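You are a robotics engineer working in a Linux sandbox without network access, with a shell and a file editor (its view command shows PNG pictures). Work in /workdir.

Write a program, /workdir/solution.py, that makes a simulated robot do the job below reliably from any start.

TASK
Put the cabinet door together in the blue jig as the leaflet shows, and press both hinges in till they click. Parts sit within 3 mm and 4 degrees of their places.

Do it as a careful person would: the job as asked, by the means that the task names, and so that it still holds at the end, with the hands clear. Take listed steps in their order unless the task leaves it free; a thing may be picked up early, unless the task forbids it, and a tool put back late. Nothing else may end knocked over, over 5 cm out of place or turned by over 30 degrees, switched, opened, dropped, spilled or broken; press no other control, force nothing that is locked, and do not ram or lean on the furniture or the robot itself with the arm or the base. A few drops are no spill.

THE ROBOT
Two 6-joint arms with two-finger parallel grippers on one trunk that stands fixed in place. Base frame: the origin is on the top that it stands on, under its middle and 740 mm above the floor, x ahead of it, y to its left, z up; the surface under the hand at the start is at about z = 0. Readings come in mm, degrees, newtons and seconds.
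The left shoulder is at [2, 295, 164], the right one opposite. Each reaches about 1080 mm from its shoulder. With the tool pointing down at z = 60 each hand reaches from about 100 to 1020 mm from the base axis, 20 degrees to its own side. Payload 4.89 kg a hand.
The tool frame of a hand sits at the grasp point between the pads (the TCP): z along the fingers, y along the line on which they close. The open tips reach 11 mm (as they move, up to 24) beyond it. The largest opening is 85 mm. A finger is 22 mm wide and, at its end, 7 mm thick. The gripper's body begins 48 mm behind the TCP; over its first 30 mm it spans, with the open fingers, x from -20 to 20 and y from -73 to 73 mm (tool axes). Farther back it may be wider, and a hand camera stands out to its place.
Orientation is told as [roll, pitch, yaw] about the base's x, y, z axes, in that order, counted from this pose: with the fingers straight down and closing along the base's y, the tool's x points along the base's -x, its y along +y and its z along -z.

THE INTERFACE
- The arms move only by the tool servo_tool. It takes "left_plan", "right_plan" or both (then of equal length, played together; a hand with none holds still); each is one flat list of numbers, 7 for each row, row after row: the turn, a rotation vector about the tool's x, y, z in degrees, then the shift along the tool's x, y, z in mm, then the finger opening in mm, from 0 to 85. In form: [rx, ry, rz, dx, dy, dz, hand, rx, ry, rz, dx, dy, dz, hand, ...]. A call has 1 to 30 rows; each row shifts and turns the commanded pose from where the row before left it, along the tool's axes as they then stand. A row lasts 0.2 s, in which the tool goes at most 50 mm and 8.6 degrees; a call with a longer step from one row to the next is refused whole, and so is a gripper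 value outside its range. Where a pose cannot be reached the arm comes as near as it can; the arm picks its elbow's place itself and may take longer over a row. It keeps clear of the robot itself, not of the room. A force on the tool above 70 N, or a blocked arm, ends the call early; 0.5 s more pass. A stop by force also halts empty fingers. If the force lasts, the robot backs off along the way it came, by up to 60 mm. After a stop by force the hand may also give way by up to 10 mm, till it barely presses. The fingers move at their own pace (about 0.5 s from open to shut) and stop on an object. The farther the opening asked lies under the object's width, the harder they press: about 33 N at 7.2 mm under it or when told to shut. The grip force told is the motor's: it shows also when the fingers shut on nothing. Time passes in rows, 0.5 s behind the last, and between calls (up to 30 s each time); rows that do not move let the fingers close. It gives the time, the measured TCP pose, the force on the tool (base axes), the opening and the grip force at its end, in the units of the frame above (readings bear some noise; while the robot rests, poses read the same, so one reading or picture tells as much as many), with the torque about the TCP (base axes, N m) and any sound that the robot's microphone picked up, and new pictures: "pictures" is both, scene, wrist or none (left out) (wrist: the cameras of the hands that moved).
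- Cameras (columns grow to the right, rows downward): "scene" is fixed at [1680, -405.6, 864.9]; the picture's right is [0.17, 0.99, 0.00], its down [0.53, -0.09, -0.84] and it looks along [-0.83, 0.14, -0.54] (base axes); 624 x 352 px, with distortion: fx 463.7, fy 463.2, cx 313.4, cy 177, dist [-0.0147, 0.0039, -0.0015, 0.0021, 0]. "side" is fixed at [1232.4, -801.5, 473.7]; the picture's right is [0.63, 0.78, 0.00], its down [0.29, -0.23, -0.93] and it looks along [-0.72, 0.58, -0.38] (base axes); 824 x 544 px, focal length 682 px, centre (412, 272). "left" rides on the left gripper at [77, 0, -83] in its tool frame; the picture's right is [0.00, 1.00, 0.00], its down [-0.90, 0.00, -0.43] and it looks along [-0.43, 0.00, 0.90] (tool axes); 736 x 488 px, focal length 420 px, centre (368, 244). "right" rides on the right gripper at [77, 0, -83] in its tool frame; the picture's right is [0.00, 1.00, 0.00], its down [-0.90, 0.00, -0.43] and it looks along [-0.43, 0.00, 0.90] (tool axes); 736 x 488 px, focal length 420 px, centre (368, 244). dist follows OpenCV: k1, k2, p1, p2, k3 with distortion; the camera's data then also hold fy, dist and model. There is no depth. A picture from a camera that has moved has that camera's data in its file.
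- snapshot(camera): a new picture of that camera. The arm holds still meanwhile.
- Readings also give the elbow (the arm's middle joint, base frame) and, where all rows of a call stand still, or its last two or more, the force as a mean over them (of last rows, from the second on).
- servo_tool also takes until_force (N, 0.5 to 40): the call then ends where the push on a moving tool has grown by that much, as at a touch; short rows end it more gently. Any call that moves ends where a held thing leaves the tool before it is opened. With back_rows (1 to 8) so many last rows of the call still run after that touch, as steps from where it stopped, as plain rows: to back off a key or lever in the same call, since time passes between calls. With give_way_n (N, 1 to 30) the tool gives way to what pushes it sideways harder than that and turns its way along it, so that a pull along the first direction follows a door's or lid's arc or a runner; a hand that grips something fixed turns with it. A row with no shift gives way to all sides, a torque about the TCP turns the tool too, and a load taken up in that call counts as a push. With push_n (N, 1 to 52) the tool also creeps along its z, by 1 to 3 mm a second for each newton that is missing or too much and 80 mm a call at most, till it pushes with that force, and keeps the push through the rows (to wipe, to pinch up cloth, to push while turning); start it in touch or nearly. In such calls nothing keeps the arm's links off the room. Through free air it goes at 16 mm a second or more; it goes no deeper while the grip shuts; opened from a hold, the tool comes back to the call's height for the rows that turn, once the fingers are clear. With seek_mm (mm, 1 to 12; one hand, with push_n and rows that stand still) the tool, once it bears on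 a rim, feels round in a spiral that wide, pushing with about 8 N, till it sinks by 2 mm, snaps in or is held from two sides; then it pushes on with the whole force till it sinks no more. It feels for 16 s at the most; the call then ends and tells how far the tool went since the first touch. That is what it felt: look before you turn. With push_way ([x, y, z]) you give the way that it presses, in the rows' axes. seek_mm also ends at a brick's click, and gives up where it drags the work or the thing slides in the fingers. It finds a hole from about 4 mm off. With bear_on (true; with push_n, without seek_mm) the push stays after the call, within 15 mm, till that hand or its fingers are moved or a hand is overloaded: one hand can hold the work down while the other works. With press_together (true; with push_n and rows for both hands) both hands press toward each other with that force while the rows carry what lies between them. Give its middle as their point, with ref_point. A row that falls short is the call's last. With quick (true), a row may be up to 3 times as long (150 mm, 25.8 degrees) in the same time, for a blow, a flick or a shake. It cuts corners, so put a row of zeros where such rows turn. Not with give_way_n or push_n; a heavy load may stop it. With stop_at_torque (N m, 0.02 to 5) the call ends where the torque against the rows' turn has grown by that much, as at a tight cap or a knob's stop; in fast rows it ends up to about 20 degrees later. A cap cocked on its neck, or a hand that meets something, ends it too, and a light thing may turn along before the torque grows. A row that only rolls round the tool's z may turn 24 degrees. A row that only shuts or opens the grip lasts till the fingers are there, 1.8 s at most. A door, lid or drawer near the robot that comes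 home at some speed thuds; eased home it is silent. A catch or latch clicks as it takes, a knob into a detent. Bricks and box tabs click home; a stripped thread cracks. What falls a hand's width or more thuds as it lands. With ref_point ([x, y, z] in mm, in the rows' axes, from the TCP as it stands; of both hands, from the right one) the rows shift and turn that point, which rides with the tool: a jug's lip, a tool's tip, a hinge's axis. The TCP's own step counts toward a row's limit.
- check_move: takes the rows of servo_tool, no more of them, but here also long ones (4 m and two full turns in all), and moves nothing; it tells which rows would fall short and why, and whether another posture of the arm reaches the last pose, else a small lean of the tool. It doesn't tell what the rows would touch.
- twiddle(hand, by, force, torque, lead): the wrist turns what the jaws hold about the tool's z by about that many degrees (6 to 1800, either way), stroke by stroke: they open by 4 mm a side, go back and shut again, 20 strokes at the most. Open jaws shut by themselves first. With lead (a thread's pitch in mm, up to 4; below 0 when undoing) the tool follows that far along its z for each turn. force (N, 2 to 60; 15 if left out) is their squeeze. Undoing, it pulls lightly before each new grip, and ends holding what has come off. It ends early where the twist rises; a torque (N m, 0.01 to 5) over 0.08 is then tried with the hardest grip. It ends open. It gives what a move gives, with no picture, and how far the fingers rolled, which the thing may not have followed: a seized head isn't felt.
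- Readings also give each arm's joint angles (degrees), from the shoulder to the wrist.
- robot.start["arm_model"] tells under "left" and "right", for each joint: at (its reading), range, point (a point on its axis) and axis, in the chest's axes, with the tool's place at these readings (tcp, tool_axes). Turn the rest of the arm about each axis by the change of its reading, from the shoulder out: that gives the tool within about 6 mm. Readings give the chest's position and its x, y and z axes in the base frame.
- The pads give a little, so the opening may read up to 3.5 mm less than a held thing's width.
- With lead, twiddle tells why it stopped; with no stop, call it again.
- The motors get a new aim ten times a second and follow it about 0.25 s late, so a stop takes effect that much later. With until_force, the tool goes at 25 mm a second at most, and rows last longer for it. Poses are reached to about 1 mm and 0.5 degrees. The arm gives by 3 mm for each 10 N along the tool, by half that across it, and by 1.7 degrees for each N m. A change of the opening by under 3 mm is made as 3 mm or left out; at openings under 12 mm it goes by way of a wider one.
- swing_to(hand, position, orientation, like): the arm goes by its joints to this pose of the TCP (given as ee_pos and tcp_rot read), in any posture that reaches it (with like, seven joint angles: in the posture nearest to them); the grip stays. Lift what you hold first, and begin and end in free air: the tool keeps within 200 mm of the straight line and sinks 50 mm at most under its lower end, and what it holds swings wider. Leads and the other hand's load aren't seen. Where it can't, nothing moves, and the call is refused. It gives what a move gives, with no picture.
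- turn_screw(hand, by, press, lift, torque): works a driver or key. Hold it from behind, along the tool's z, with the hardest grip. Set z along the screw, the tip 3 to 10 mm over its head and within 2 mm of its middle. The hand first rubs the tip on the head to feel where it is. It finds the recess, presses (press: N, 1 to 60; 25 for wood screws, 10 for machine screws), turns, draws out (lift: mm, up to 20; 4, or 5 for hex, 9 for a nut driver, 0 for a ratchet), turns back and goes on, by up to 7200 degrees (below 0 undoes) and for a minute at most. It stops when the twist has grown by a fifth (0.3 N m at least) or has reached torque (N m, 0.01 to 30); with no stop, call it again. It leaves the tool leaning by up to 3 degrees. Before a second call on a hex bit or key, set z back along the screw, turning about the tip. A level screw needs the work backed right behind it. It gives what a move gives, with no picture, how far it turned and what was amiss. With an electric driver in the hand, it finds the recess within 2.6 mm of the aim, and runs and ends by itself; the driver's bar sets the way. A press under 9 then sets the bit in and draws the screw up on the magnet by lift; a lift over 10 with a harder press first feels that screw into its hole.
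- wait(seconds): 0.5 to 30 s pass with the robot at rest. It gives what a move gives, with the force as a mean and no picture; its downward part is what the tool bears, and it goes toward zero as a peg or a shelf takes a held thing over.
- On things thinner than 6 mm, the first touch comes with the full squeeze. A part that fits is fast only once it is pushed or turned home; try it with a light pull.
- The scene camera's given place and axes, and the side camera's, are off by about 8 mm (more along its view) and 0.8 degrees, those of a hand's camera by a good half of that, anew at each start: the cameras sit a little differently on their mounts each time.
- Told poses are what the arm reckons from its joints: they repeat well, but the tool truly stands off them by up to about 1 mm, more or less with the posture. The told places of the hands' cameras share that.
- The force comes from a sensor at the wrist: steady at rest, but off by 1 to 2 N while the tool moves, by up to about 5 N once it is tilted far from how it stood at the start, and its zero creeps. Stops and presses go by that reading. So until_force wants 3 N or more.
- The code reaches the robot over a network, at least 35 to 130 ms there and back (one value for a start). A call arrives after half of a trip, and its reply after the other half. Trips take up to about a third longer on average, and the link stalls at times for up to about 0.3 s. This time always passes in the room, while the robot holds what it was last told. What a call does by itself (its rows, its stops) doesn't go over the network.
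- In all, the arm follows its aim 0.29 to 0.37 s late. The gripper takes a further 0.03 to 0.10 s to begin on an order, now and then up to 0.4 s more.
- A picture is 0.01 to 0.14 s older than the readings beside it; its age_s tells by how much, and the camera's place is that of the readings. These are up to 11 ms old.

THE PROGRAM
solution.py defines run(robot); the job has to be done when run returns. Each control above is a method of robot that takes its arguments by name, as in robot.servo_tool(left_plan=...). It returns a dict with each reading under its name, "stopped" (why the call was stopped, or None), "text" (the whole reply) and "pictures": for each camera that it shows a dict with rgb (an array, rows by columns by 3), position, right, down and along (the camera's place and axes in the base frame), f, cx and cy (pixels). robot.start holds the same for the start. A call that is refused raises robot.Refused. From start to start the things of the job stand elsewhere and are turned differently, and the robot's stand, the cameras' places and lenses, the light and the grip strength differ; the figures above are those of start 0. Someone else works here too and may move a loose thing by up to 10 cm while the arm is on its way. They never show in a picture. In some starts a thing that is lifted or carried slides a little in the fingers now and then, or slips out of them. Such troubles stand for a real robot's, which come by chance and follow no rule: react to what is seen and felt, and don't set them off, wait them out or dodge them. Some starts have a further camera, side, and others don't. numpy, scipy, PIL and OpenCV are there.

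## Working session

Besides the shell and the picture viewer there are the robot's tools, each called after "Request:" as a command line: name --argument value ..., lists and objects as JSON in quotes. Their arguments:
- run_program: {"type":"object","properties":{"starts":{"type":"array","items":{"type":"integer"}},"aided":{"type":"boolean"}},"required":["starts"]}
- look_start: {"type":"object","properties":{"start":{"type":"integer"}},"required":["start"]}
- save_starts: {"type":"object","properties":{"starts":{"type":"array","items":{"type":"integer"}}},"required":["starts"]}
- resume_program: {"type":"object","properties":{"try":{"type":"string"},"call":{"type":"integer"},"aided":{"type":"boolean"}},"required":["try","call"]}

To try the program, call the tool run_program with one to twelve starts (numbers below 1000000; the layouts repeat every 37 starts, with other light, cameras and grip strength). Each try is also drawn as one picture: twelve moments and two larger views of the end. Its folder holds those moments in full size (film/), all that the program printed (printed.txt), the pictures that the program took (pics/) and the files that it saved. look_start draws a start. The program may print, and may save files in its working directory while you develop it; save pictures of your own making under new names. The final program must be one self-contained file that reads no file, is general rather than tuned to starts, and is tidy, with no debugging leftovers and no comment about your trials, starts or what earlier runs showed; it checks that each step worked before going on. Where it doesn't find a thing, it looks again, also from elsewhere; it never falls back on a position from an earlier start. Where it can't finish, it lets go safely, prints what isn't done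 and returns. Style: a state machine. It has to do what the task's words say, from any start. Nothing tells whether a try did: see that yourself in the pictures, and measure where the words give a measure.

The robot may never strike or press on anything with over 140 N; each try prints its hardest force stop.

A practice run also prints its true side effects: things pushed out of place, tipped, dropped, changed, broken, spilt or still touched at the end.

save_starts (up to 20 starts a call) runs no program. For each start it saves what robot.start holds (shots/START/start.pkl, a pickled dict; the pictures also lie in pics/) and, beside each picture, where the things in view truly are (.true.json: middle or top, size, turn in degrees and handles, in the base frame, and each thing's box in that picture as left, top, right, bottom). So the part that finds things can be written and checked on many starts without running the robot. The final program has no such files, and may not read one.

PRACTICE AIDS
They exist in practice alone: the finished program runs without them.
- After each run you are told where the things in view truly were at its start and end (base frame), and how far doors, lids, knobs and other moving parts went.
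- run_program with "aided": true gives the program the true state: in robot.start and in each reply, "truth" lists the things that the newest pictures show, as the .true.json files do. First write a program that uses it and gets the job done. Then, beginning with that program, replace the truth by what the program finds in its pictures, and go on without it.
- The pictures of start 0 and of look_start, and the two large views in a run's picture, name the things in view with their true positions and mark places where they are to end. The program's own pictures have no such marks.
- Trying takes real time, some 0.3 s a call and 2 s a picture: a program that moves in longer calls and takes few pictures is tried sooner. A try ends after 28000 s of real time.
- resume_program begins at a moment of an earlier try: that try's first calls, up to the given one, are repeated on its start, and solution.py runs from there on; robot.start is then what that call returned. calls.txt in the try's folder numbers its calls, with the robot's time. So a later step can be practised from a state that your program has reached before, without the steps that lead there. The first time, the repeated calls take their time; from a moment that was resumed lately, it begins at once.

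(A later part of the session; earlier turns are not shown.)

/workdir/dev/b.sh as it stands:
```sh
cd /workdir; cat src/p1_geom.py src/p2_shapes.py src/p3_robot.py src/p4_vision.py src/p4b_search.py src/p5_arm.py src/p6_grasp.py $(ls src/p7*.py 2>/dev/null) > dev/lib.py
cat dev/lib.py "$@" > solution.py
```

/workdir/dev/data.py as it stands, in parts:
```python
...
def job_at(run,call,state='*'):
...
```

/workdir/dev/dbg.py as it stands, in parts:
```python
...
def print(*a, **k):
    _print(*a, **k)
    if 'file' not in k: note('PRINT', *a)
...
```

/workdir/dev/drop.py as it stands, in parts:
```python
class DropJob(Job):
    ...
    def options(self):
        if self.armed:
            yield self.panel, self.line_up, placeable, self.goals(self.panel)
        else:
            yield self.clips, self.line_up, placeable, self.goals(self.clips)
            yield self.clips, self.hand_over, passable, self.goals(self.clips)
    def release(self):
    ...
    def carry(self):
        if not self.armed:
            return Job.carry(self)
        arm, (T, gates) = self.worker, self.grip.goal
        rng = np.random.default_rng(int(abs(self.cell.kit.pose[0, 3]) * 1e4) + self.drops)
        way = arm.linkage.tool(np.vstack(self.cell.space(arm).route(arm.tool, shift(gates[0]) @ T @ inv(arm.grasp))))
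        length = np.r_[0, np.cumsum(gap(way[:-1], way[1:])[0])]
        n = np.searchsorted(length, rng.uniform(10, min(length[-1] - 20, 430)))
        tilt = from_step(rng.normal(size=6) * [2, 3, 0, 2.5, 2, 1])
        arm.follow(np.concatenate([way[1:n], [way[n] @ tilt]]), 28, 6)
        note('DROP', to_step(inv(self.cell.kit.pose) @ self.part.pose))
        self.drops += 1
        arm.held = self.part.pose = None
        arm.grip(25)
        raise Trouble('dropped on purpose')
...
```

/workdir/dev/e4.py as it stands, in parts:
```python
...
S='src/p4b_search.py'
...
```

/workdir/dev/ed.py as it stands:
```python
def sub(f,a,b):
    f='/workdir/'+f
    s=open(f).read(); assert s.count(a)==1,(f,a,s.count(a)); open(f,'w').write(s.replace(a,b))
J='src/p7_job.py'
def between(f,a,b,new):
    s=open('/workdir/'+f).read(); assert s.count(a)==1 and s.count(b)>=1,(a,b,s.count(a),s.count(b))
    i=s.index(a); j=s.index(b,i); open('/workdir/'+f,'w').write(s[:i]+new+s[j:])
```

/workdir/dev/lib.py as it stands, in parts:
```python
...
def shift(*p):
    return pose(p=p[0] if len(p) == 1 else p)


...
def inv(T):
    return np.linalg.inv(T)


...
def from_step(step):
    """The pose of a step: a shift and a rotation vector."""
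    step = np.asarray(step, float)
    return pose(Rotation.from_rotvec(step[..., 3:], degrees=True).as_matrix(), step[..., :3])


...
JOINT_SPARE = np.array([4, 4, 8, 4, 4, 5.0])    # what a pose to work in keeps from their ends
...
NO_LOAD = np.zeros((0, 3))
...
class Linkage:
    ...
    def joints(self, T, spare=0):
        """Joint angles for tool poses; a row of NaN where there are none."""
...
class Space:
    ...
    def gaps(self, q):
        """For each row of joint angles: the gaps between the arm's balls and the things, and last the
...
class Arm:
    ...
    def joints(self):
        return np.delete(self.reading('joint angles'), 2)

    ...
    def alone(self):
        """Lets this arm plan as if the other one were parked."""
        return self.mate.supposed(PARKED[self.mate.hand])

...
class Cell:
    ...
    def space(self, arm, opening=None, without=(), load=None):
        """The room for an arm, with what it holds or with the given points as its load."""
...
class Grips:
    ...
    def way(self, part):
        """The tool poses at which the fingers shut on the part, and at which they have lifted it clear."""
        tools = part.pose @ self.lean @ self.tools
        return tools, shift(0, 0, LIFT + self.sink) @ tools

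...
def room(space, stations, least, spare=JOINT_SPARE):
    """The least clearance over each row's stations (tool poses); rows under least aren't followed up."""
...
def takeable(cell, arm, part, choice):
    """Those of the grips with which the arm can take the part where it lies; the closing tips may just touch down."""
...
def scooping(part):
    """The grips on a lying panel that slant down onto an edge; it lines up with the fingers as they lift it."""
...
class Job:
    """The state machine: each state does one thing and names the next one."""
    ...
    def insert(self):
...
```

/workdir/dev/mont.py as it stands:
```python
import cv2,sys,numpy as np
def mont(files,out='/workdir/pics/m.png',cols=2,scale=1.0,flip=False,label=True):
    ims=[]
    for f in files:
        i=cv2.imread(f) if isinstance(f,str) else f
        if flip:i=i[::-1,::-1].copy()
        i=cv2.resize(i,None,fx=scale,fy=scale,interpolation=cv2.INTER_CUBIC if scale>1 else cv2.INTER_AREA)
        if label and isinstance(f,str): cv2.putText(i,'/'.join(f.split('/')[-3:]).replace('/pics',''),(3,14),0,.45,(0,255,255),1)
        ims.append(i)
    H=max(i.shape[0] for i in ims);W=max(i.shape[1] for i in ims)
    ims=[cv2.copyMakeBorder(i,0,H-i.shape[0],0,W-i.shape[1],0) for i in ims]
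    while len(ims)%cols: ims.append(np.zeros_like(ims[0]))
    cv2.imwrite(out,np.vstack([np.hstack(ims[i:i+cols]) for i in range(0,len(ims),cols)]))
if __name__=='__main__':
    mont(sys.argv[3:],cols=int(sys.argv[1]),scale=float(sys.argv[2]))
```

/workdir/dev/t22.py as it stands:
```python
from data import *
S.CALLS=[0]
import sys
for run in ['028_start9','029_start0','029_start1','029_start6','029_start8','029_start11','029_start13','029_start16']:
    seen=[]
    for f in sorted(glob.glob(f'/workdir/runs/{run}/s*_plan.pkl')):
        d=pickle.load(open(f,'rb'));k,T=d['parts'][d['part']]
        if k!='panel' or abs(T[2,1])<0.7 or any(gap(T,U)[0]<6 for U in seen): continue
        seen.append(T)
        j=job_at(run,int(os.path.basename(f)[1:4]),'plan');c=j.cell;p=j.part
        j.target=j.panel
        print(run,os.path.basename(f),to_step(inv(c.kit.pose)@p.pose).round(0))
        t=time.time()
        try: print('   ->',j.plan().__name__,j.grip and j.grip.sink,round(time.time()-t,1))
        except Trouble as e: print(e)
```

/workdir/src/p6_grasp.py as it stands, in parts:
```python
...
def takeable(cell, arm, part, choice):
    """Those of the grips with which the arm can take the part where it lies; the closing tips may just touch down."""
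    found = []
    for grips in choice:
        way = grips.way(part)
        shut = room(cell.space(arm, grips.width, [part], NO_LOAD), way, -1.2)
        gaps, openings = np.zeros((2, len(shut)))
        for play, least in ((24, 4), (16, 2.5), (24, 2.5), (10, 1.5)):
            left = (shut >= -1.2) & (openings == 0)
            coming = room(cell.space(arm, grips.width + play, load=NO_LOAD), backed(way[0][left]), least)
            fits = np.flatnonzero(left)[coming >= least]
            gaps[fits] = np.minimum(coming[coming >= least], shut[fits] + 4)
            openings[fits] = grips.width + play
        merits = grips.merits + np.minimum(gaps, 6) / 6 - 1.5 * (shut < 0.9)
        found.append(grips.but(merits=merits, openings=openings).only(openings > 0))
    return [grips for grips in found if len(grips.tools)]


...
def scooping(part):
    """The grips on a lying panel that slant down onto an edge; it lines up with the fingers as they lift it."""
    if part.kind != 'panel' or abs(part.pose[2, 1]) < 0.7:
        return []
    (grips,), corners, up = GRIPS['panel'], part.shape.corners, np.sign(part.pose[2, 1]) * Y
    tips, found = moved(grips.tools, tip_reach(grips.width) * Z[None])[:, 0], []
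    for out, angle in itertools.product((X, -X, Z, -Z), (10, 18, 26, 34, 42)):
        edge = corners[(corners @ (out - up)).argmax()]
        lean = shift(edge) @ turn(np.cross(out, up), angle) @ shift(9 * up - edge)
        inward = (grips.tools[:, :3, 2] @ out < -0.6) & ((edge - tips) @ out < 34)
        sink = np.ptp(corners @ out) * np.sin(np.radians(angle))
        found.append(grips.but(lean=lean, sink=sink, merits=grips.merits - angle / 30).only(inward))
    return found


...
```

```bash
cd /workdir/dev; cat > t24.py <<'EOF'
from data import *
S.CALLS=[0]
j=job_at(sys.argv[1],int(sys.argv[2]),'plan');c=j.cell;p=j.part;K=inv(c.kit.pose)
print('robot at',K[:3,3],[(q.kind,(K@q.pose)[:3,3].round()) for q in c.parts])
for g in scooping(p):
    r=[]
    tools=g.way(p)[0]
    out=-(K@tools)[:,:3,2].mean(0)
    for a in c.arms.values():
        with a.alone():
            q=a.linkage.joints(tools,JOINT_SPARE);ok=~np.isnan(q).any(1)
            sh=room(c.space(a,g.width,[p],NO_LOAD),g.way(p),-1.2)
            G=c.space(a,g.width+24,load=NO_LOAD).gaps(q)
            best=G[:,:-1].min(1).argmax()
            r.append((int(ok.sum()),int((sh>-1.2).sum()),float(G[best,:-1].min().round(1)),int(G[best,:-1].argmin()),[(len(x.tools),float(x.merits.max().round(1))) for x in takeable(c,a,p,[g])]))
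    print(out.round(1),round(g.sink),len(g.tools),r)
EOF
OMP_NUM_THREADS=1 python t24.py 029_start0 69;OMP_NUM_THREADS=1 python t24.py 029_start11 110
```

```text
robot at [509.34 193.96  -0.05] [('panel', array([283.,   4.,  36.])), ('plain stile', array([ -0., -58.,  40.])), ('bored stile', array([   0., -125.,   40.])), ('rail', array([-337.,   -7.,   22.])), ('rail', array([-229.,   59.,   28.])), ('hinge', array([ 235., -110.,   27.])), ('hinge', array([ 382., -132.,   32.]))]
[ 0.8 -0.3  0.1] 35 288 [(95, 0, -18.1, 75, []), (267, 0, -20.4, 75, [])]
[ 0.8 -0.3  0.3] 63 288 [(51, 0, -10.5, 34, []), (282, 0, -13.6, 75, [])]
[ 0.7 -0.3  0.4] 89 288 [(49, 0, -7.8, 73, []), (288, 0, -12.1, 73, [])]
[ 0.7 -0.3  0.5] 114 288 [(66, 0, -4.1, 31, []), (288, 0, -8.2, 66, [])]
[ 0.6 -0.3  0.6] 136 288 [(80, 0, -3.7, 34, []), (288, 0, -9.2, 73, [])]
[-0.8  0.3  0.2] 35 288 [(218, 0, -18.9, 31, []), (193, 0, -21.5, 107, [])]
[-0.8  0.3  0.3] 63 288 [(288, 0, -12.6, 31, []), (187, 0, -13.9, 21, [])]
[-0.7  0.3  0.4] 89 288 [(288, 0, -9.0, 108, []), (183, 0, -9.0, 108, [])]
[-0.7  0.3  0.5] 114 288 [(288, 0, -6.8, 106, []), (183, 0, -6.8, 106, [])]
[-0.6  0.2  0.6] 136 288 [(288, 0, -6.6, 36, []), (183, 0, -6.8, 75, [])]
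[-0.3 -0.8  0.1] 21 344 [(333, 0, -15.8, 67, []), (344, 0, -15.8, 67, [])]
[-0.3 -0.8  0.2] 38 344 [(336, 0, -11.5, 72, []), (344, 0, -11.5, 72, [])]
[-0.3 -0.8  0.4] 54 344 [(339, 0, -9.6, 67, []), (344, 0, -9.6, 67, [])]
[-0.3 -0.7  0.5] 69 344 [(344, 6, -2.0, 31, []), (344, 6, -2.0, 31, [])]
[-0.3 -0.6  0.6] 82 344 [(342, 35, 1.4, 48, []), (344, 33, 1.4, 48, [])]
[0.3 0.8 0.2] 21 344 [(243, 0, -37.0, 119, []), (67, 0, -49.4, 119, [])]
[0.3 0.8 0.3] 38 344 [(289, 0, -27.3, 119, []), (129, 0, -63.9, 119, [])]
[0.3 0.7 0.4] 54 344 [(288, 0, -35.4, 119, []), (159, 0, -50.3, 119, [])]
[0.3 0.7 0.5] 69 344 [(283, 0, -35.7, 119, []), (163, 0, -24.8, 119, [])]
[0.3 0.6 0.6] 82 344 [(268, 0, -28.5, 119, []), (162, 0, -8.1, 53, [])]
robot at [610.38 244.78   0.57] [('panel', array([235.,  28.,  37.])), ('plain stile', array([ -0., -58.,  41.])), ('bored stile', array([   0., -125.,   41.])), ('rail', array([-217.,    3.,   23.])), ('rail', array([-396., -140.,   23.])), ('hinge', array([ 325., -110.,   27.])), ('hinge', array([429., -65.,  16.]))]
[-0.1 -0.9  0.2] 35 288 [(173, 0, -11.8, 75, []), (288, 0, -12.6, 115, [])]
[-0.1 -0.8  0.3] 63 288 [(203, 2, -3.4, 67, []), (288, 2, -3.4, 67, [])]
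[-0.1 -0.8  0.4] 89 288 [(252, 8, 0.4, 64, []), (288, 8, 0.4, 64, [])]
[-0.  -0.7  0.5] 114 288 [(252, 66, 2.2, 38, []), (288, 66, 2.2, 38, [])]
[-0.  -0.6  0.6] 136 288 [(258, 87, 2.8, 88, []), (288, 87, 2.8, 88, [])]
[0.1 0.9 0.1] 35 288 [(151, 0, -53.2, 119, []), (60, 0, -14.2, 30, [])]
[0.1 0.8 0.3] 63 288 [(232, 0, -49.8, 119, []), (20, 0, -14.4, 30, [])]
[0.1 0.8 0.4] 89 288 [(254, 0, -51.0, 119, []), (32, 0, -15.7, 30, [])]
[0.1 0.7 0.5] 114 288 [(250, 0, -36.6, 119, []), (50, 0, -15.8, 30, [])]
[0.1 0.6 0.6] 136 288 [(232, 0, -37.7, 119, []), (63, 0, -1.5, 88, [])]
[-0.9  0.1  0.2] 21 344 [(0, 0, -99.0, 0, []), (331, 0, -10.6, 75, [])]
[-0.8  0.1  0.3] 38 344 [(0, 0, -99.0, 0, []), (324, 0, -0.8, 109, [])]
[-0.8  0.1  0.4] 54 344 [(33, 0, -18.4, 110, []), (317, 0, -0.9, 60, [])]
[-0.7  0.1  0.5] 69 344 [(150, 0, -2.3, 52, []), (316, 4, -0.1, 19, [])]
[-0.6  0.1  0.6] 82 344 [(334, 2, 1.7, 48, []), (306, 8, 1.4, 48, [])]
[ 0.9 -0.1  0.1] 21 344 [(20, 0, -99.0, 0, []), (199, 0, -18.9, 75, [])]
[ 0.9 -0.1  0.2] 38 344 [(83, 0, -53.5, 23, []), (240, 0, -13.0, 73, [])]
[ 0.8 -0.1  0.3] 54 344 [(220, 0, -12.5, 72, []), (307, 0, -5.0, 67, [])]
[ 0.8 -0.1  0.4] 69 344 [(344, 18, 2.2, 38, []), (306, 12, 1.3, 38, [])]
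[ 0.7 -0.1  0.5] 82 344 [(344, 24, 1.7, 38, []), (305, 32, 1.7, 38, [])]
```

```bash
cd /workdir; python - <<'EOF'
import sys; sys.path.insert(0,'/workdir/dev')
from ed import *
G='src/p6_grasp.py'
sub(G,"shift(9 * up - edge)","shift(11 * up - edge)")
sub(G,"((24, 4), (16, 2.5), (24, 2.5), (10, 1.5))","((24, 4), (16, 2.5), (24, 2.5), (10, 1.5)) if not grips.sink else ((34, 2.5), (30, 1))")
EOF
sh dev/b.sh dev/dbg.py; cd dev;  OMP_NUM_THREADS=1 python t22.py
```

```text
028_start9 s261_plan.pkl [ 291.   96.   29.    1. -140. -112.]
plan right line_up 2.03 39.60 [  0.    0.  -66.4] [0. 0. 1.] [1. 0. 0.] [295.   40.   73.5 180.    0.    0. ] [26.  0.  0.]
   -> take 53.91965105505652 2.6
029_start0 s069_plan.pkl [283.   4.  36.  92. -18. -18.]
plan right line_up -1.24 35.60 [-75.68   0.    74.57] [-0.26  0.   -0.97] [-0.97  0.    0.26] [295.   40.   73.5   0.   -0.   -0. ] [-42.   0.   0.]
   -> take 82.30306458213957 1.4
029_start1 s070_plan.pkl [299. 106.  26.  78.   1.   1.]
plan right line_up 1.89 39.60 [-0.   0.  66.4] [ 0.  0. -1.] [-1.  0. -0.] [295.   40.   73.5   0.   -0.   -0. ] [-26.   0.   0.]
   -> take 53.91965105505652 2.0
029_start6 s174_plan.pkl [283. -22.  38.  83.  -7. -16.]
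plan right line_up 1.02 35.60 [-0.   0.  75.4] [ 0.  0. -1.] [-1.  0. -0.] [295.   40.   73.5   0.   -0.    0. ] [-26.   0.   0.]
   -> take 53.91965105505652 2.2
029_start8 s067_plan.pkl [290. -25.  40.  22. 129. 114.]
plan right line_up 1.29 39.60 [  0.    0.  -75.4] [0. 0. 1.] [1. 0. 0.] [295.   40.   73.5 180.   -0.    0. ] [26.  0.  0.]
   -> take 53.91965105505652 2.7
029_start8 s099_plan.pkl [291.  -5.  35.  85. -32. -36.]
plan right line_up 0.16 35.60 [-70.    0.   66.4] [ 0.  0. -1.] [-1.  0. -0.] [295.   40.   73.5  -0.   -0.  180. ] [-42.   0.   0.]
   -> take 82.30306458213957 1.7
029_start8 s189_plan.pkl [292.   1.  35.  83. -37. -40.]
plan right line_up 0.47 39.60 [-35.    0.   75.4] [ 0.  0. -1.] [1. 0. 0.] [295.   40.   73.5  -0.   -0.    0. ] [-42.   0.   0.]
   -> take 82.30306458213957 1.5
029_start11 s110_plan.pkl [235.  28.  37.  63. -71. -76.]
plan right line_up 0.24 35.60 [ 35.    0.  -75.4] [0. 0. 1.] [1. 0. 0.] [295.   40.   73.5 180.    0.    0. ] [42.  0.  0.]
   -> take 82.30306458213957 2.7
029_start13 s076_plan.pkl [ 39. 172.  29.  72.  41.  33.]
plan right line_up 0.16 35.60 [70.   0.  66.4] [ 0.  0. -1.] [1. 0. 0.] [  0.  40. 133.  -0.   0.  -0.] [-42.   0.   0.]
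   -> take 82.30306458213957 2.7
029_start13 s097_plan.pkl [ 35. 184.  19.  77.  40.  35.]
   -> drag [] 1.8
029_start16 s116_plan.pkl [303.  -7.  43.  13. 127. 115.]
plan right line_up 1.74 39.60 [  0.    0.  -66.4] [0. 0. 1.] [1. 0. 0.] [295.   40.   73.5 180.   -0.    0. ] [26.  0.  0.]
   -> take 53.91965105505652 2.6
```

```bash
cd /workdir; python - <<'EOF'
import sys; sys.path.insert(0,'/workdir/dev')
from ed import *
D='dev/drop.py'
sub(D,"""        else:
            yield self.clips, self.line_up""","""        elif self.part.kind != 'panel':
            yield from Job.options(self)
        else:
            yield self.clips, self.line_up""")
sub(D,"rng.uniform(10, min(length[-1] - 20, 430))","rng.uniform(10, 210)")
sub(D,"tilt = from_step(rng.normal(size=6) * [2, 3, 0, 2.5, 2, 1])","tilt = from_step(rng.normal(size=6) * [3, 1.5, 0, 1.5, 3, 1] + rng.choice([-1, 1]) * np.array([0, 3, 0, -2, 0, 0]))")
sub(D,"if not self.armed:\n            return Job.carry","if not self.armed or self.part.kind != 'panel':\n            return Job.carry")
EOF
sh dev/b.sh dev/dbg.py dev/drop.py
```

```text
(no output)
```

Request:
run_program --starts '[0,1,2,3,4,5,6,7,8,11,13,16]'

```text
start 0: the program ran to its end; ended at 656 s after 233 calls; force stops 0; side effects: none; picture: runs/030_start0/film.png
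truly, at the start (base frame, mm): plain stile middle [540.0, -182.0, 41.0], turned 135.0 degrees; tenoned rail middle [618.0, -426.0, 28.0], turned 172.0 degrees; tenoned rail middle [741.0, -455.0, 22.0], turned 85.0 degrees; door panel middle [262.0, -42.0, 74.0], turned 135.0 degrees; bored stile middle [587.0, -134.0, 41.0], turned -45.0 degrees; press-in hinge middle [394.0, 5.0, 29.0], turned -45.0 degrees; press-in hinge middle [342.0, 140.0, 22.0], turned 100.0 degrees; door leaflet middle [472.0, -601.0, 133.0], turned 131.0 degrees; door jig middle [449.0, -272.0, 119.0], turned 135.0 degrees; door kit board middle [499.0, -223.0, 17.0], turned 135.0 degrees
truly, at the end (base frame, mm): plain stile middle [561.0, -161.0, 22.0], turned 134.0 degrees; tenoned rail middle [618.0, -426.0, 28.0], turned 172.0 degrees; tenoned rail middle [741.0, -455.0, 22.0], turned 85.0 degrees; door panel middle [381.0, -43.0, 44.0], turned -35.0 degrees; bored stile middle [591.0, -130.0, 41.0], turned -45.0 degrees; press-in hinge middle [393.0, 5.0, 29.0], turned -45.0 degrees; press-in hinge middle [342.0, 141.0, 22.0], turned 101.0 degrees; door jig middle [449.0, -272.0, 119.0], turned 135.0 degrees; door kit board middle [499.0, -223.0, 17.0], turned 135.0 degrees
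carry: the panel slipped in the right hand
carry: dropped on purpose
carry: dropped on purpose
take: no free way for the left arm

start 1: the program ran to its end; ended at 814 s after 330 calls; force stops 0; side effects: none; picture: runs/030_start1/film.png
truly, at the start (base frame, mm): plain stile middle [575.0, -146.0, 41.0], turned 135.0 degrees; tenoned rail middle [781.0, -418.0, 22.0], turned 23.0 degrees; tenoned rail middle [670.0, -366.0, 22.0], turned 139.0 degrees; door panel middle [297.0, -7.0, 74.0], turned 135.0 degrees; bored stile middle [622.0, -99.0, 41.0], turned -45.0 degrees; press-in hinge middle [404.0, 7.0, 29.0], turned 120.0 degrees; press-in hinge middle [421.0, 148.0, 22.0], turned -53.0 degrees; door leaflet middle [514.0, -565.0, 133.0], turned 129.0 degrees; door jig middle [484.0, -237.0, 119.0], turned 135.0 degrees; door kit board middle [534.0, -187.0, 17.0], turned 135.0 degrees
truly, at the end (base frame, mm): plain stile middle [575.0, -146.0, 41.0], turned 135.0 degrees; tenoned rail middle [781.0, -418.0, 22.0], turned 23.0 degrees; tenoned rail middle [670.0, -366.0, 22.0], turned 139.0 degrees; door panel middle [297.0, -6.0, 74.0], turned 135.0 degrees; bored stile middle [622.0, -99.0, 41.0], turned -45.0 degrees; press-in hinge middle [404.0, 7.0, 29.0], turned 120.0 degrees; press-in hinge middle [421.0, 148.0, 22.0], turned -53.0 degrees; door leaflet middle [514.0, -565.0, 133.0], turned 129.0 degrees; door jig middle [484.0, -237.0, 119.0], turned 135.0 degrees; carton leaflet middle [296.0, -687.0, 133.0], turned -45.0 degrees
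carry: dropped on purpose
carry: dropped on purpose
carry: dropped on purpose

start 2: the program ran to its end; ended at 586 s after 204 calls; force stops 0; side effects: door panel was dropped, not set down; picture: runs/030_start2/film.png
truly, at the start (base frame, mm): plain stile middle [504.0, -146.0, 41.0], turned 135.0 degrees; tenoned rail middle [731.0, -306.0, 36.0], turned -5.0 degrees; tenoned rail middle [821.0, -326.0, 22.0], turned 29.0 degrees; door panel middle [226.0, -7.0, 74.0], turned 135.0 degrees; bored stile middle [551.0, -99.0, 41.0], turned -45.0 degrees; press-in hinge middle [358.0, 40.0, 29.0], turned -45.0 degrees; press-in hinge middle [235.0, 197.0, 17.0], turned -128.0 degrees; door jig middle [414.0, -237.0, 119.0], turned 135.0 degrees; door leaflet middle [515.0, -642.0, 133.0], turned 131.0 degrees; door kit board middle [463.0, -187.0, 17.0], turned 135.0 degrees
truly, at the end (base frame, mm): plain stile middle [504.0, -146.0, 41.0], turned 135.0 degrees; tenoned rail middle [731.0, -306.0, 36.0], turned -5.0 degrees; tenoned rail middle [821.0, -326.0, 22.0], turned 29.0 degrees; door panel middle [228.0, -5.0, 74.0], turned 135.0 degrees; bored stile middle [551.0, -99.0, 41.0], turned -45.0 degrees; press-in hinge middle [358.0, 40.0, 29.0], turned -44.0 degrees; press-in hinge middle [203.0, 257.0, 12.0], turned -105.0 degrees; door jig middle [414.0, -237.0, 119.0], turned 135.0 degrees; door kit board middle [463.0, -187.0, 17.0], turned 135.0 degrees
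carry: dropped on purpose
carry: dropped on purpose
carry: dropped on purpose

start 3: the program ran to its end; ended at 590 s after 210 calls; force stops 0; side effects: none; picture: runs/030_start3/film.png
truly, at the start (base frame, mm): plain stile middle [505.0, -145.0, 41.0], turned 136.0 degrees; tenoned rail middle [716.0, -427.0, 22.0], turned 80.0 degrees; tenoned rail middle [626.0, -311.0, 24.0], turned 53.0 degrees; door panel middle [226.0, -7.0, 74.0], turned 135.0 degrees; bored stile middle [551.0, -99.0, 41.0], turned -45.0 degrees; press-in hinge middle [358.0, 40.0, 29.0], turned -45.0 degrees; press-in hinge middle [220.0, 122.0, 24.0], turned 157.0 degrees; door jig middle [414.0, -237.0, 119.0], turned 135.0 degrees; door leaflet middle [473.0, -614.0, 133.0], turned 133.0 degrees; door kit board middle [463.0, -187.0, 17.0], turned 135.0 degrees
truly, at the end (base frame, mm): plain stile middle [505.0, -145.0, 41.0], turned 136.0 degrees; tenoned rail middle [716.0, -427.0, 22.0], turned 80.0 degrees; tenoned rail middle [626.0, -311.0, 24.0], turned 53.0 degrees; door panel middle [230.0, -11.0, 74.0], turned -45.0 degrees; bored stile middle [551.0, -99.0, 41.0], turned -45.0 degrees; press-in hinge middle [358.0, 40.0, 29.0], turned -45.0 degrees; press-in hinge middle [220.0, 122.0, 24.0], turned 157.0 degrees; door jig middle [414.0, -237.0, 119.0], turned 135.0 degrees; door kit board middle [463.0, -187.0, 17.0], turned 135.0 degrees
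carry: dropped on purpose
carry: dropped on purpose
carry: dropped on purpose

start 4: the program ran to its end; ended at 685 s after 275 calls; force stops 0; side effects: none; picture: runs/030_start4/film.png
truly, at the start (base frame, mm): plain stile middle [575.0, -146.0, 41.0], turned 135.0 degrees; tenoned rail middle [713.0, -444.0, 28.0], turned -96.0 degrees; tenoned rail middle [698.0, -350.0, 22.0], turned -22.0 degrees; door panel middle [297.0, -7.0, 74.0], turned 135.0 degrees; bored stile middle [622.0, -99.0, 41.0], turned -45.0 degrees; press-in hinge middle [429.0, 40.0, 29.0], turned -45.0 degrees; press-in hinge middle [221.0, -65.0, 24.0], turned 41.0 degrees; door leaflet middle [527.0, -591.0, 133.0], turned 140.0 degrees; carton leaflet middle [296.0, -687.0, 133.0], turned -45.0 degrees; door jig middle [484.0, -237.0, 119.0], turned 135.0 degrees; door kit board middle [534.0, -187.0, 17.0], turned 135.0 degrees
truly, at the end (base frame, mm): plain stile middle [575.0, -146.0, 41.0], turned 135.0 degrees; tenoned rail middle [713.0, -444.0, 28.0], turned -96.0 degrees; tenoned rail middle [698.0, -350.0, 22.0], turned -22.0 degrees; door panel middle [299.0, -9.0, 74.0], turned -45.0 degrees; bored stile middle [622.0, -99.0, 41.0], turned -45.0 degrees; press-in hinge middle [429.0, 40.0, 29.0], turned -45.0 degrees; press-in hinge middle [221.0, -65.0, 24.0], turned 41.0 degrees; door jig middle [484.0, -237.0, 119.0], turned 135.0 degrees; door kit board middle [534.0, -187.0, 17.0], turned 135.0 degrees
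carry: dropped on purpose
carry: dropped on purpose
carry: dropped on purpose

start 5: the program ran to its end; ended at 555 s after 211 calls; force stops 0; side effects: none; picture: runs/030_start5/film.png
truly, at the start (base frame, mm): plain stile middle [653.0, -235.0, 41.0], turned 136.0 degrees; tenoned rail middle [784.0, -404.0, 22.0], turned -144.0 degrees; tenoned rail middle [794.0, -209.0, 19.0], turned 36.0 degrees; door panel middle [297.0, -7.0, 74.0], turned 135.0 degrees; bored stile middle [622.0, -99.0, 41.0], turned -45.0 degrees; press-in hinge middle [429.0, 40.0, 29.0], turned -45.0 degrees; press-in hinge middle [356.0, 159.0, 27.0], turned 38.0 degrees; door jig middle [484.0, -237.0, 119.0], turned 135.0 degrees; door kit board middle [534.0, -187.0, 17.0], turned 135.0 degrees; door leaflet middle [550.0, -610.0, 133.0], turned 134.0 degrees
truly, at the end (base frame, mm): plain stile middle [653.0, -235.0, 41.0], turned 136.0 degrees; tenoned rail middle [784.0, -404.0, 22.0], turned -144.0 degrees; tenoned rail middle [795.0, -209.0, 19.0], turned 36.0 degrees; door panel middle [263.0, 23.0, 74.0], turned 135.0 degrees; bored stile middle [622.0, -99.0, 41.0], turned -45.0 degrees; press-in hinge middle [429.0, 40.0, 29.0], turned -45.0 degrees; press-in hinge middle [356.0, 159.0, 27.0], turned 38.0 degrees; door jig middle [484.0, -237.0, 119.0], turned 135.0 degrees; door kit board middle [534.0, -187.0, 17.0], turned 135.0 degrees
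carry: dropped on purpose
carry: dropped on purpose
carry: dropped on purpose

start 6: the program ran to its end; ended at 693 s after 245 calls; force stops 0; side effects: door panel was dropped, not set down; picture: runs/030_start6/film.png
truly, at the start (base frame, mm): plain stile middle [575.0, -217.0, 41.0], turned 135.0 degrees; tenoned rail middle [870.0, -497.0, 22.0], turned 104.0 degrees; tenoned rail middle [701.0, -429.0, 22.0], turned -121.0 degrees; door panel middle [297.0, -78.0, 74.0], turned 135.0 degrees; bored stile middle [622.0, -170.0, 41.0], turned -45.0 degrees; press-in hinge middle [429.0, -30.0, 29.0], turned -45.0 degrees; press-in hinge middle [411.0, 87.0, 22.0], turned -44.0 degrees; door leaflet middle [500.0, -611.0, 133.0], turned 133.0 degrees; door jig middle [484.0, -307.0, 119.0], turned 135.0 degrees; door kit board middle [534.0, -258.0, 17.0], turned 135.0 degrees
truly, at the end (base frame, mm): plain stile middle [576.0, -216.0, 41.0], turned 135.0 degrees; tenoned rail middle [870.0, -497.0, 22.0], turned 104.0 degrees; tenoned rail middle [701.0, -429.0, 22.0], turned -121.0 degrees; door panel middle [297.0, -77.0, 74.0], turned -45.0 degrees; bored stile middle [622.0, -170.0, 41.0], turned -45.0 degrees; press-in hinge middle [429.0, -30.0, 29.0], turned -45.0 degrees; press-in hinge middle [411.0, 87.0, 22.0], turned -44.0 degrees; door jig middle [484.0, -307.0, 119.0], turned 135.0 degrees; door kit board middle [534.0, -258.0, 17.0], turned 135.0 degrees
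carry: dropped on purpose
carry: dropped on purpose
take: no free way for the right arm

start 7: the program ran to its end; ended at 617 s after 235 calls; force stops 0; side effects: none; picture: runs/030_start7/film.png
truly, at the start (base frame, mm): plain stile middle [610.0, -181.0, 41.0], turned 135.0 degrees; tenoned rail middle [764.0, -451.0, 22.0], turned -80.0 degrees; tenoned rail middle [936.0, -410.0, 22.0], turned -29.0 degrees; door panel middle [332.0, -42.0, 74.0], turned 135.0 degrees; bored stile middle [657.0, -134.0, 41.0], turned -45.0 degrees; press-in hinge middle [524.0, 18.0, 27.0], turned -57.0 degrees; press-in hinge middle [307.0, 95.0, 21.0], turned -75.0 degrees; door leaflet middle [522.0, -581.0, 133.0], turned 139.0 degrees; door jig middle [520.0, -272.0, 119.0], turned 135.0 degrees; door kit board middle [569.0, -223.0, 17.0], turned 135.0 degrees; carton leaflet middle [332.0, -722.0, 133.0], turned -45.0 degrees
truly, at the end (base frame, mm): plain stile middle [610.0, -181.0, 41.0], turned 135.0 degrees; tenoned rail middle [764.0, -451.0, 22.0], turned -80.0 degrees; tenoned rail middle [936.0, -410.0, 22.0], turned -29.0 degrees; door panel middle [332.0, -42.0, 74.0], turned -45.0 degrees; bored stile middle [657.0, -134.0, 41.0], turned -45.0 degrees; press-in hinge middle [524.0, 18.0, 27.0], turned -57.0 degrees; press-in hinge middle [276.0, 98.0, 14.0], turned -76.0 degrees; door jig middle [520.0, -272.0, 119.0], turned 135.0 degrees; door kit board middle [569.0, -223.0, 17.0], turned 135.0 degrees
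carry: dropped on purpose
carry: dropped on purpose

start 8: the program ran to its end; ended at 694 s after 258 calls; force stops 0; side effects: door panel was dropped, not set down; picture: runs/030_start8/film.png
truly, at the start (base frame, mm): plain stile middle [427.0, 199.0, 10.0], turned 136.0 degrees; tenoned rail middle [776.0, -205.0, 22.0], turned 36.0 degrees; tenoned rail middle [864.0, -405.0, 18.0], turned 49.0 degrees; door panel middle [262.0, 28.0, 74.0], turned 135.0 degrees; bored stile middle [587.0, -64.0, 41.0], turned -45.0 degrees; press-in hinge middle [394.0, 76.0, 29.0], turned -45.0 degrees; press-in hinge middle [229.0, 193.0, 17.0], turned -106.0 degrees; door leaflet middle [548.0, -569.0, 133.0], turned 135.0 degrees; door jig middle [449.0, -201.0, 119.0], turned 135.0 degrees; door kit board middle [499.0, -152.0, 17.0], turned 135.0 degrees
truly, at the end (base frame, mm): plain stile middle [427.0, 199.0, 10.0], turned 136.0 degrees; tenoned rail middle [776.0, -205.0, 22.0], turned 36.0 degrees; tenoned rail middle [864.0, -405.0, 17.0], turned 49.0 degrees; door panel middle [262.0, 28.0, 74.0], turned -45.0 degrees; bored stile middle [587.0, -64.0, 41.0], turned -45.0 degrees; press-in hinge middle [394.0, 76.0, 29.0], turned -45.0 degrees; press-in hinge middle [229.0, 193.0, 16.0], turned -106.0 degrees; door jig middle [449.0, -201.0, 119.0], turned 135.0 degrees; door kit board middle [499.0, -152.0, 17.0], turned 135.0 degrees
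carry: dropped on purpose
carry: dropped on purpose
carry: dropped on purpose

start 11: the program ran to its end; ended at 837 s after 336 calls; force stops 0; side effects: door panel was dropped, not set down; picture: runs/030_start11/film.png
truly, at the start (base frame, mm): plain stile middle [646.0, -217.0, 41.0], turned 135.0 degrees; tenoned rail middle [984.0, -439.0, 22.0], turned -7.0 degrees; tenoned rail middle [756.0, -413.0, 22.0], turned -31.0 degrees; door panel middle [368.0, -78.0, 74.0], turned 135.0 degrees; bored stile middle [693.0, -170.0, 41.0], turned -45.0 degrees; press-in hinge middle [336.0, 71.0, 16.0], turned -30.0 degrees; press-in hinge middle [436.0, 33.0, 29.0], turned -45.0 degrees; door jig middle [555.0, -307.0, 119.0], turned 135.0 degrees; door kit board middle [605.0, -258.0, 17.0], turned 135.0 degrees
truly, at the end (base frame, mm): plain stile middle [646.0, -217.0, 41.0], turned 135.0 degrees; tenoned rail middle [984.0, -439.0, 22.0], turned -7.0 degrees; tenoned rail middle [756.0, -413.0, 22.0], turned -31.0 degrees; door panel middle [366.0, -79.0, 74.0], turned 135.0 degrees; bored stile middle [693.0, -170.0, 41.0], turned -45.0 degrees; press-in hinge middle [336.0, 71.0, 16.0], turned -30.0 degrees; press-in hinge middle [436.0, 33.0, 29.0], turned -45.0 degrees; door jig middle [555.0, -307.0, 119.0], turned 135.0 degrees; door kit board middle [605.0, -258.0, 17.0], turned 135.0 degrees
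carry: dropped on purpose
carry: dropped on purpose
carry: dropped on purpose
release: the panel has not stayed in its place

start 13: the program ran to its end; ended at 895 s after 324 calls; force stops 0; side effects: door panel was dropped, not set down; picture: runs/030_start13/film.png
truly, at the start (base frame, mm): plain stile middle [498.0, -129.0, 41.0], turned -47.0 degrees; tenoned rail middle [540.0, -263.0, 50.0], turned -45.0 degrees; tenoned rail middle [794.0, -433.0, 25.0], turned 67.0 degrees; door panel middle [226.0, -7.0, 74.0], turned 135.0 degrees; bored stile middle [551.0, -99.0, 41.0], turned -45.0 degrees; press-in hinge middle [358.0, 40.0, 29.0], turned -45.0 degrees; press-in hinge middle [253.0, 115.0, 29.0], turned 14.0 degrees; door jig middle [414.0, -237.0, 119.0], turned 135.0 degrees; door leaflet middle [487.0, -609.0, 133.0], turned 136.0 degrees; door kit board middle [463.0, -187.0, 17.0], turned 135.0 degrees
truly, at the end (base frame, mm): plain stile middle [498.0, -128.0, 41.0], turned -47.0 degrees; tenoned rail middle [540.0, -263.0, 50.0], turned -45.0 degrees; tenoned rail middle [794.0, -433.0, 24.0], turned 67.0 degrees; door panel middle [227.0, -7.0, 74.0], turned -45.0 degrees; bored stile middle [551.0, -99.0, 41.0], turned -45.0 degrees; press-in hinge middle [358.0, 40.0, 29.0], turned -45.0 degrees; press-in hinge middle [253.0, 116.0, 29.0], turned 13.0 degrees; door jig middle [414.0, -237.0, 119.0], turned 135.0 degrees; door kit board middle [463.0, -187.0, 17.0], turned 135.0 degrees
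carry: dropped on purpose
carry: dropped on purpose
carry: the panel slipped in the right hand
carry: dropped on purpose

start 16: the program ran to its end; ended at 1295 s after 627 calls; force stops 0; side effects: door panel was dropped, not set down; picture: runs/030_start16/film.png
truly, at the start (base frame, mm): plain stile middle [540.0, -182.0, 41.0], turned 135.0 degrees; tenoned rail middle [610.0, -329.0, 73.0], turned 133.0 degrees; tenoned rail middle [741.0, -345.0, 36.0], turned -36.0 degrees; door panel middle [262.0, -42.0, 74.0], turned 135.0 degrees; bored stile middle [587.0, -134.0, 41.0], turned -45.0 degrees; press-in hinge middle [394.0, 5.0, 29.0], turned -45.0 degrees; press-in hinge middle [200.0, -63.0, 24.0], turned -134.0 degrees; door leaflet middle [550.0, -674.0, 133.0], turned 131.0 degrees; door jig middle [449.0, -272.0, 119.0], turned 135.0 degrees; door kit board middle [499.0, -223.0, 17.0], turned 135.0 degrees; carton leaflet middle [261.0, -722.0, 133.0], turned -45.0 degrees
truly, at the end (base frame, mm): plain stile middle [540.0, -181.0, 41.0], turned 135.0 degrees; tenoned rail middle [610.0, -329.0, 73.0], turned 134.0 degrees; tenoned rail middle [741.0, -345.0, 36.0], turned -36.0 degrees; door panel middle [262.0, -43.0, 74.0], turned -45.0 degrees; bored stile middle [587.0, -134.0, 41.0], turned -45.0 degrees; press-in hinge middle [394.0, 5.0, 29.0], turned -45.0 degrees; press-in hinge middle [207.0, -34.0, 27.0], turned -137.0 degrees; door jig middle [449.0, -272.0, 119.0], turned 135.0 degrees; door kit board middle [499.0, -223.0, 17.0], turned 135.0 degrees
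carry: dropped on purpose
carry: dropped on purpose
carry: dropped on purpose
insert: the panel does not go home
```

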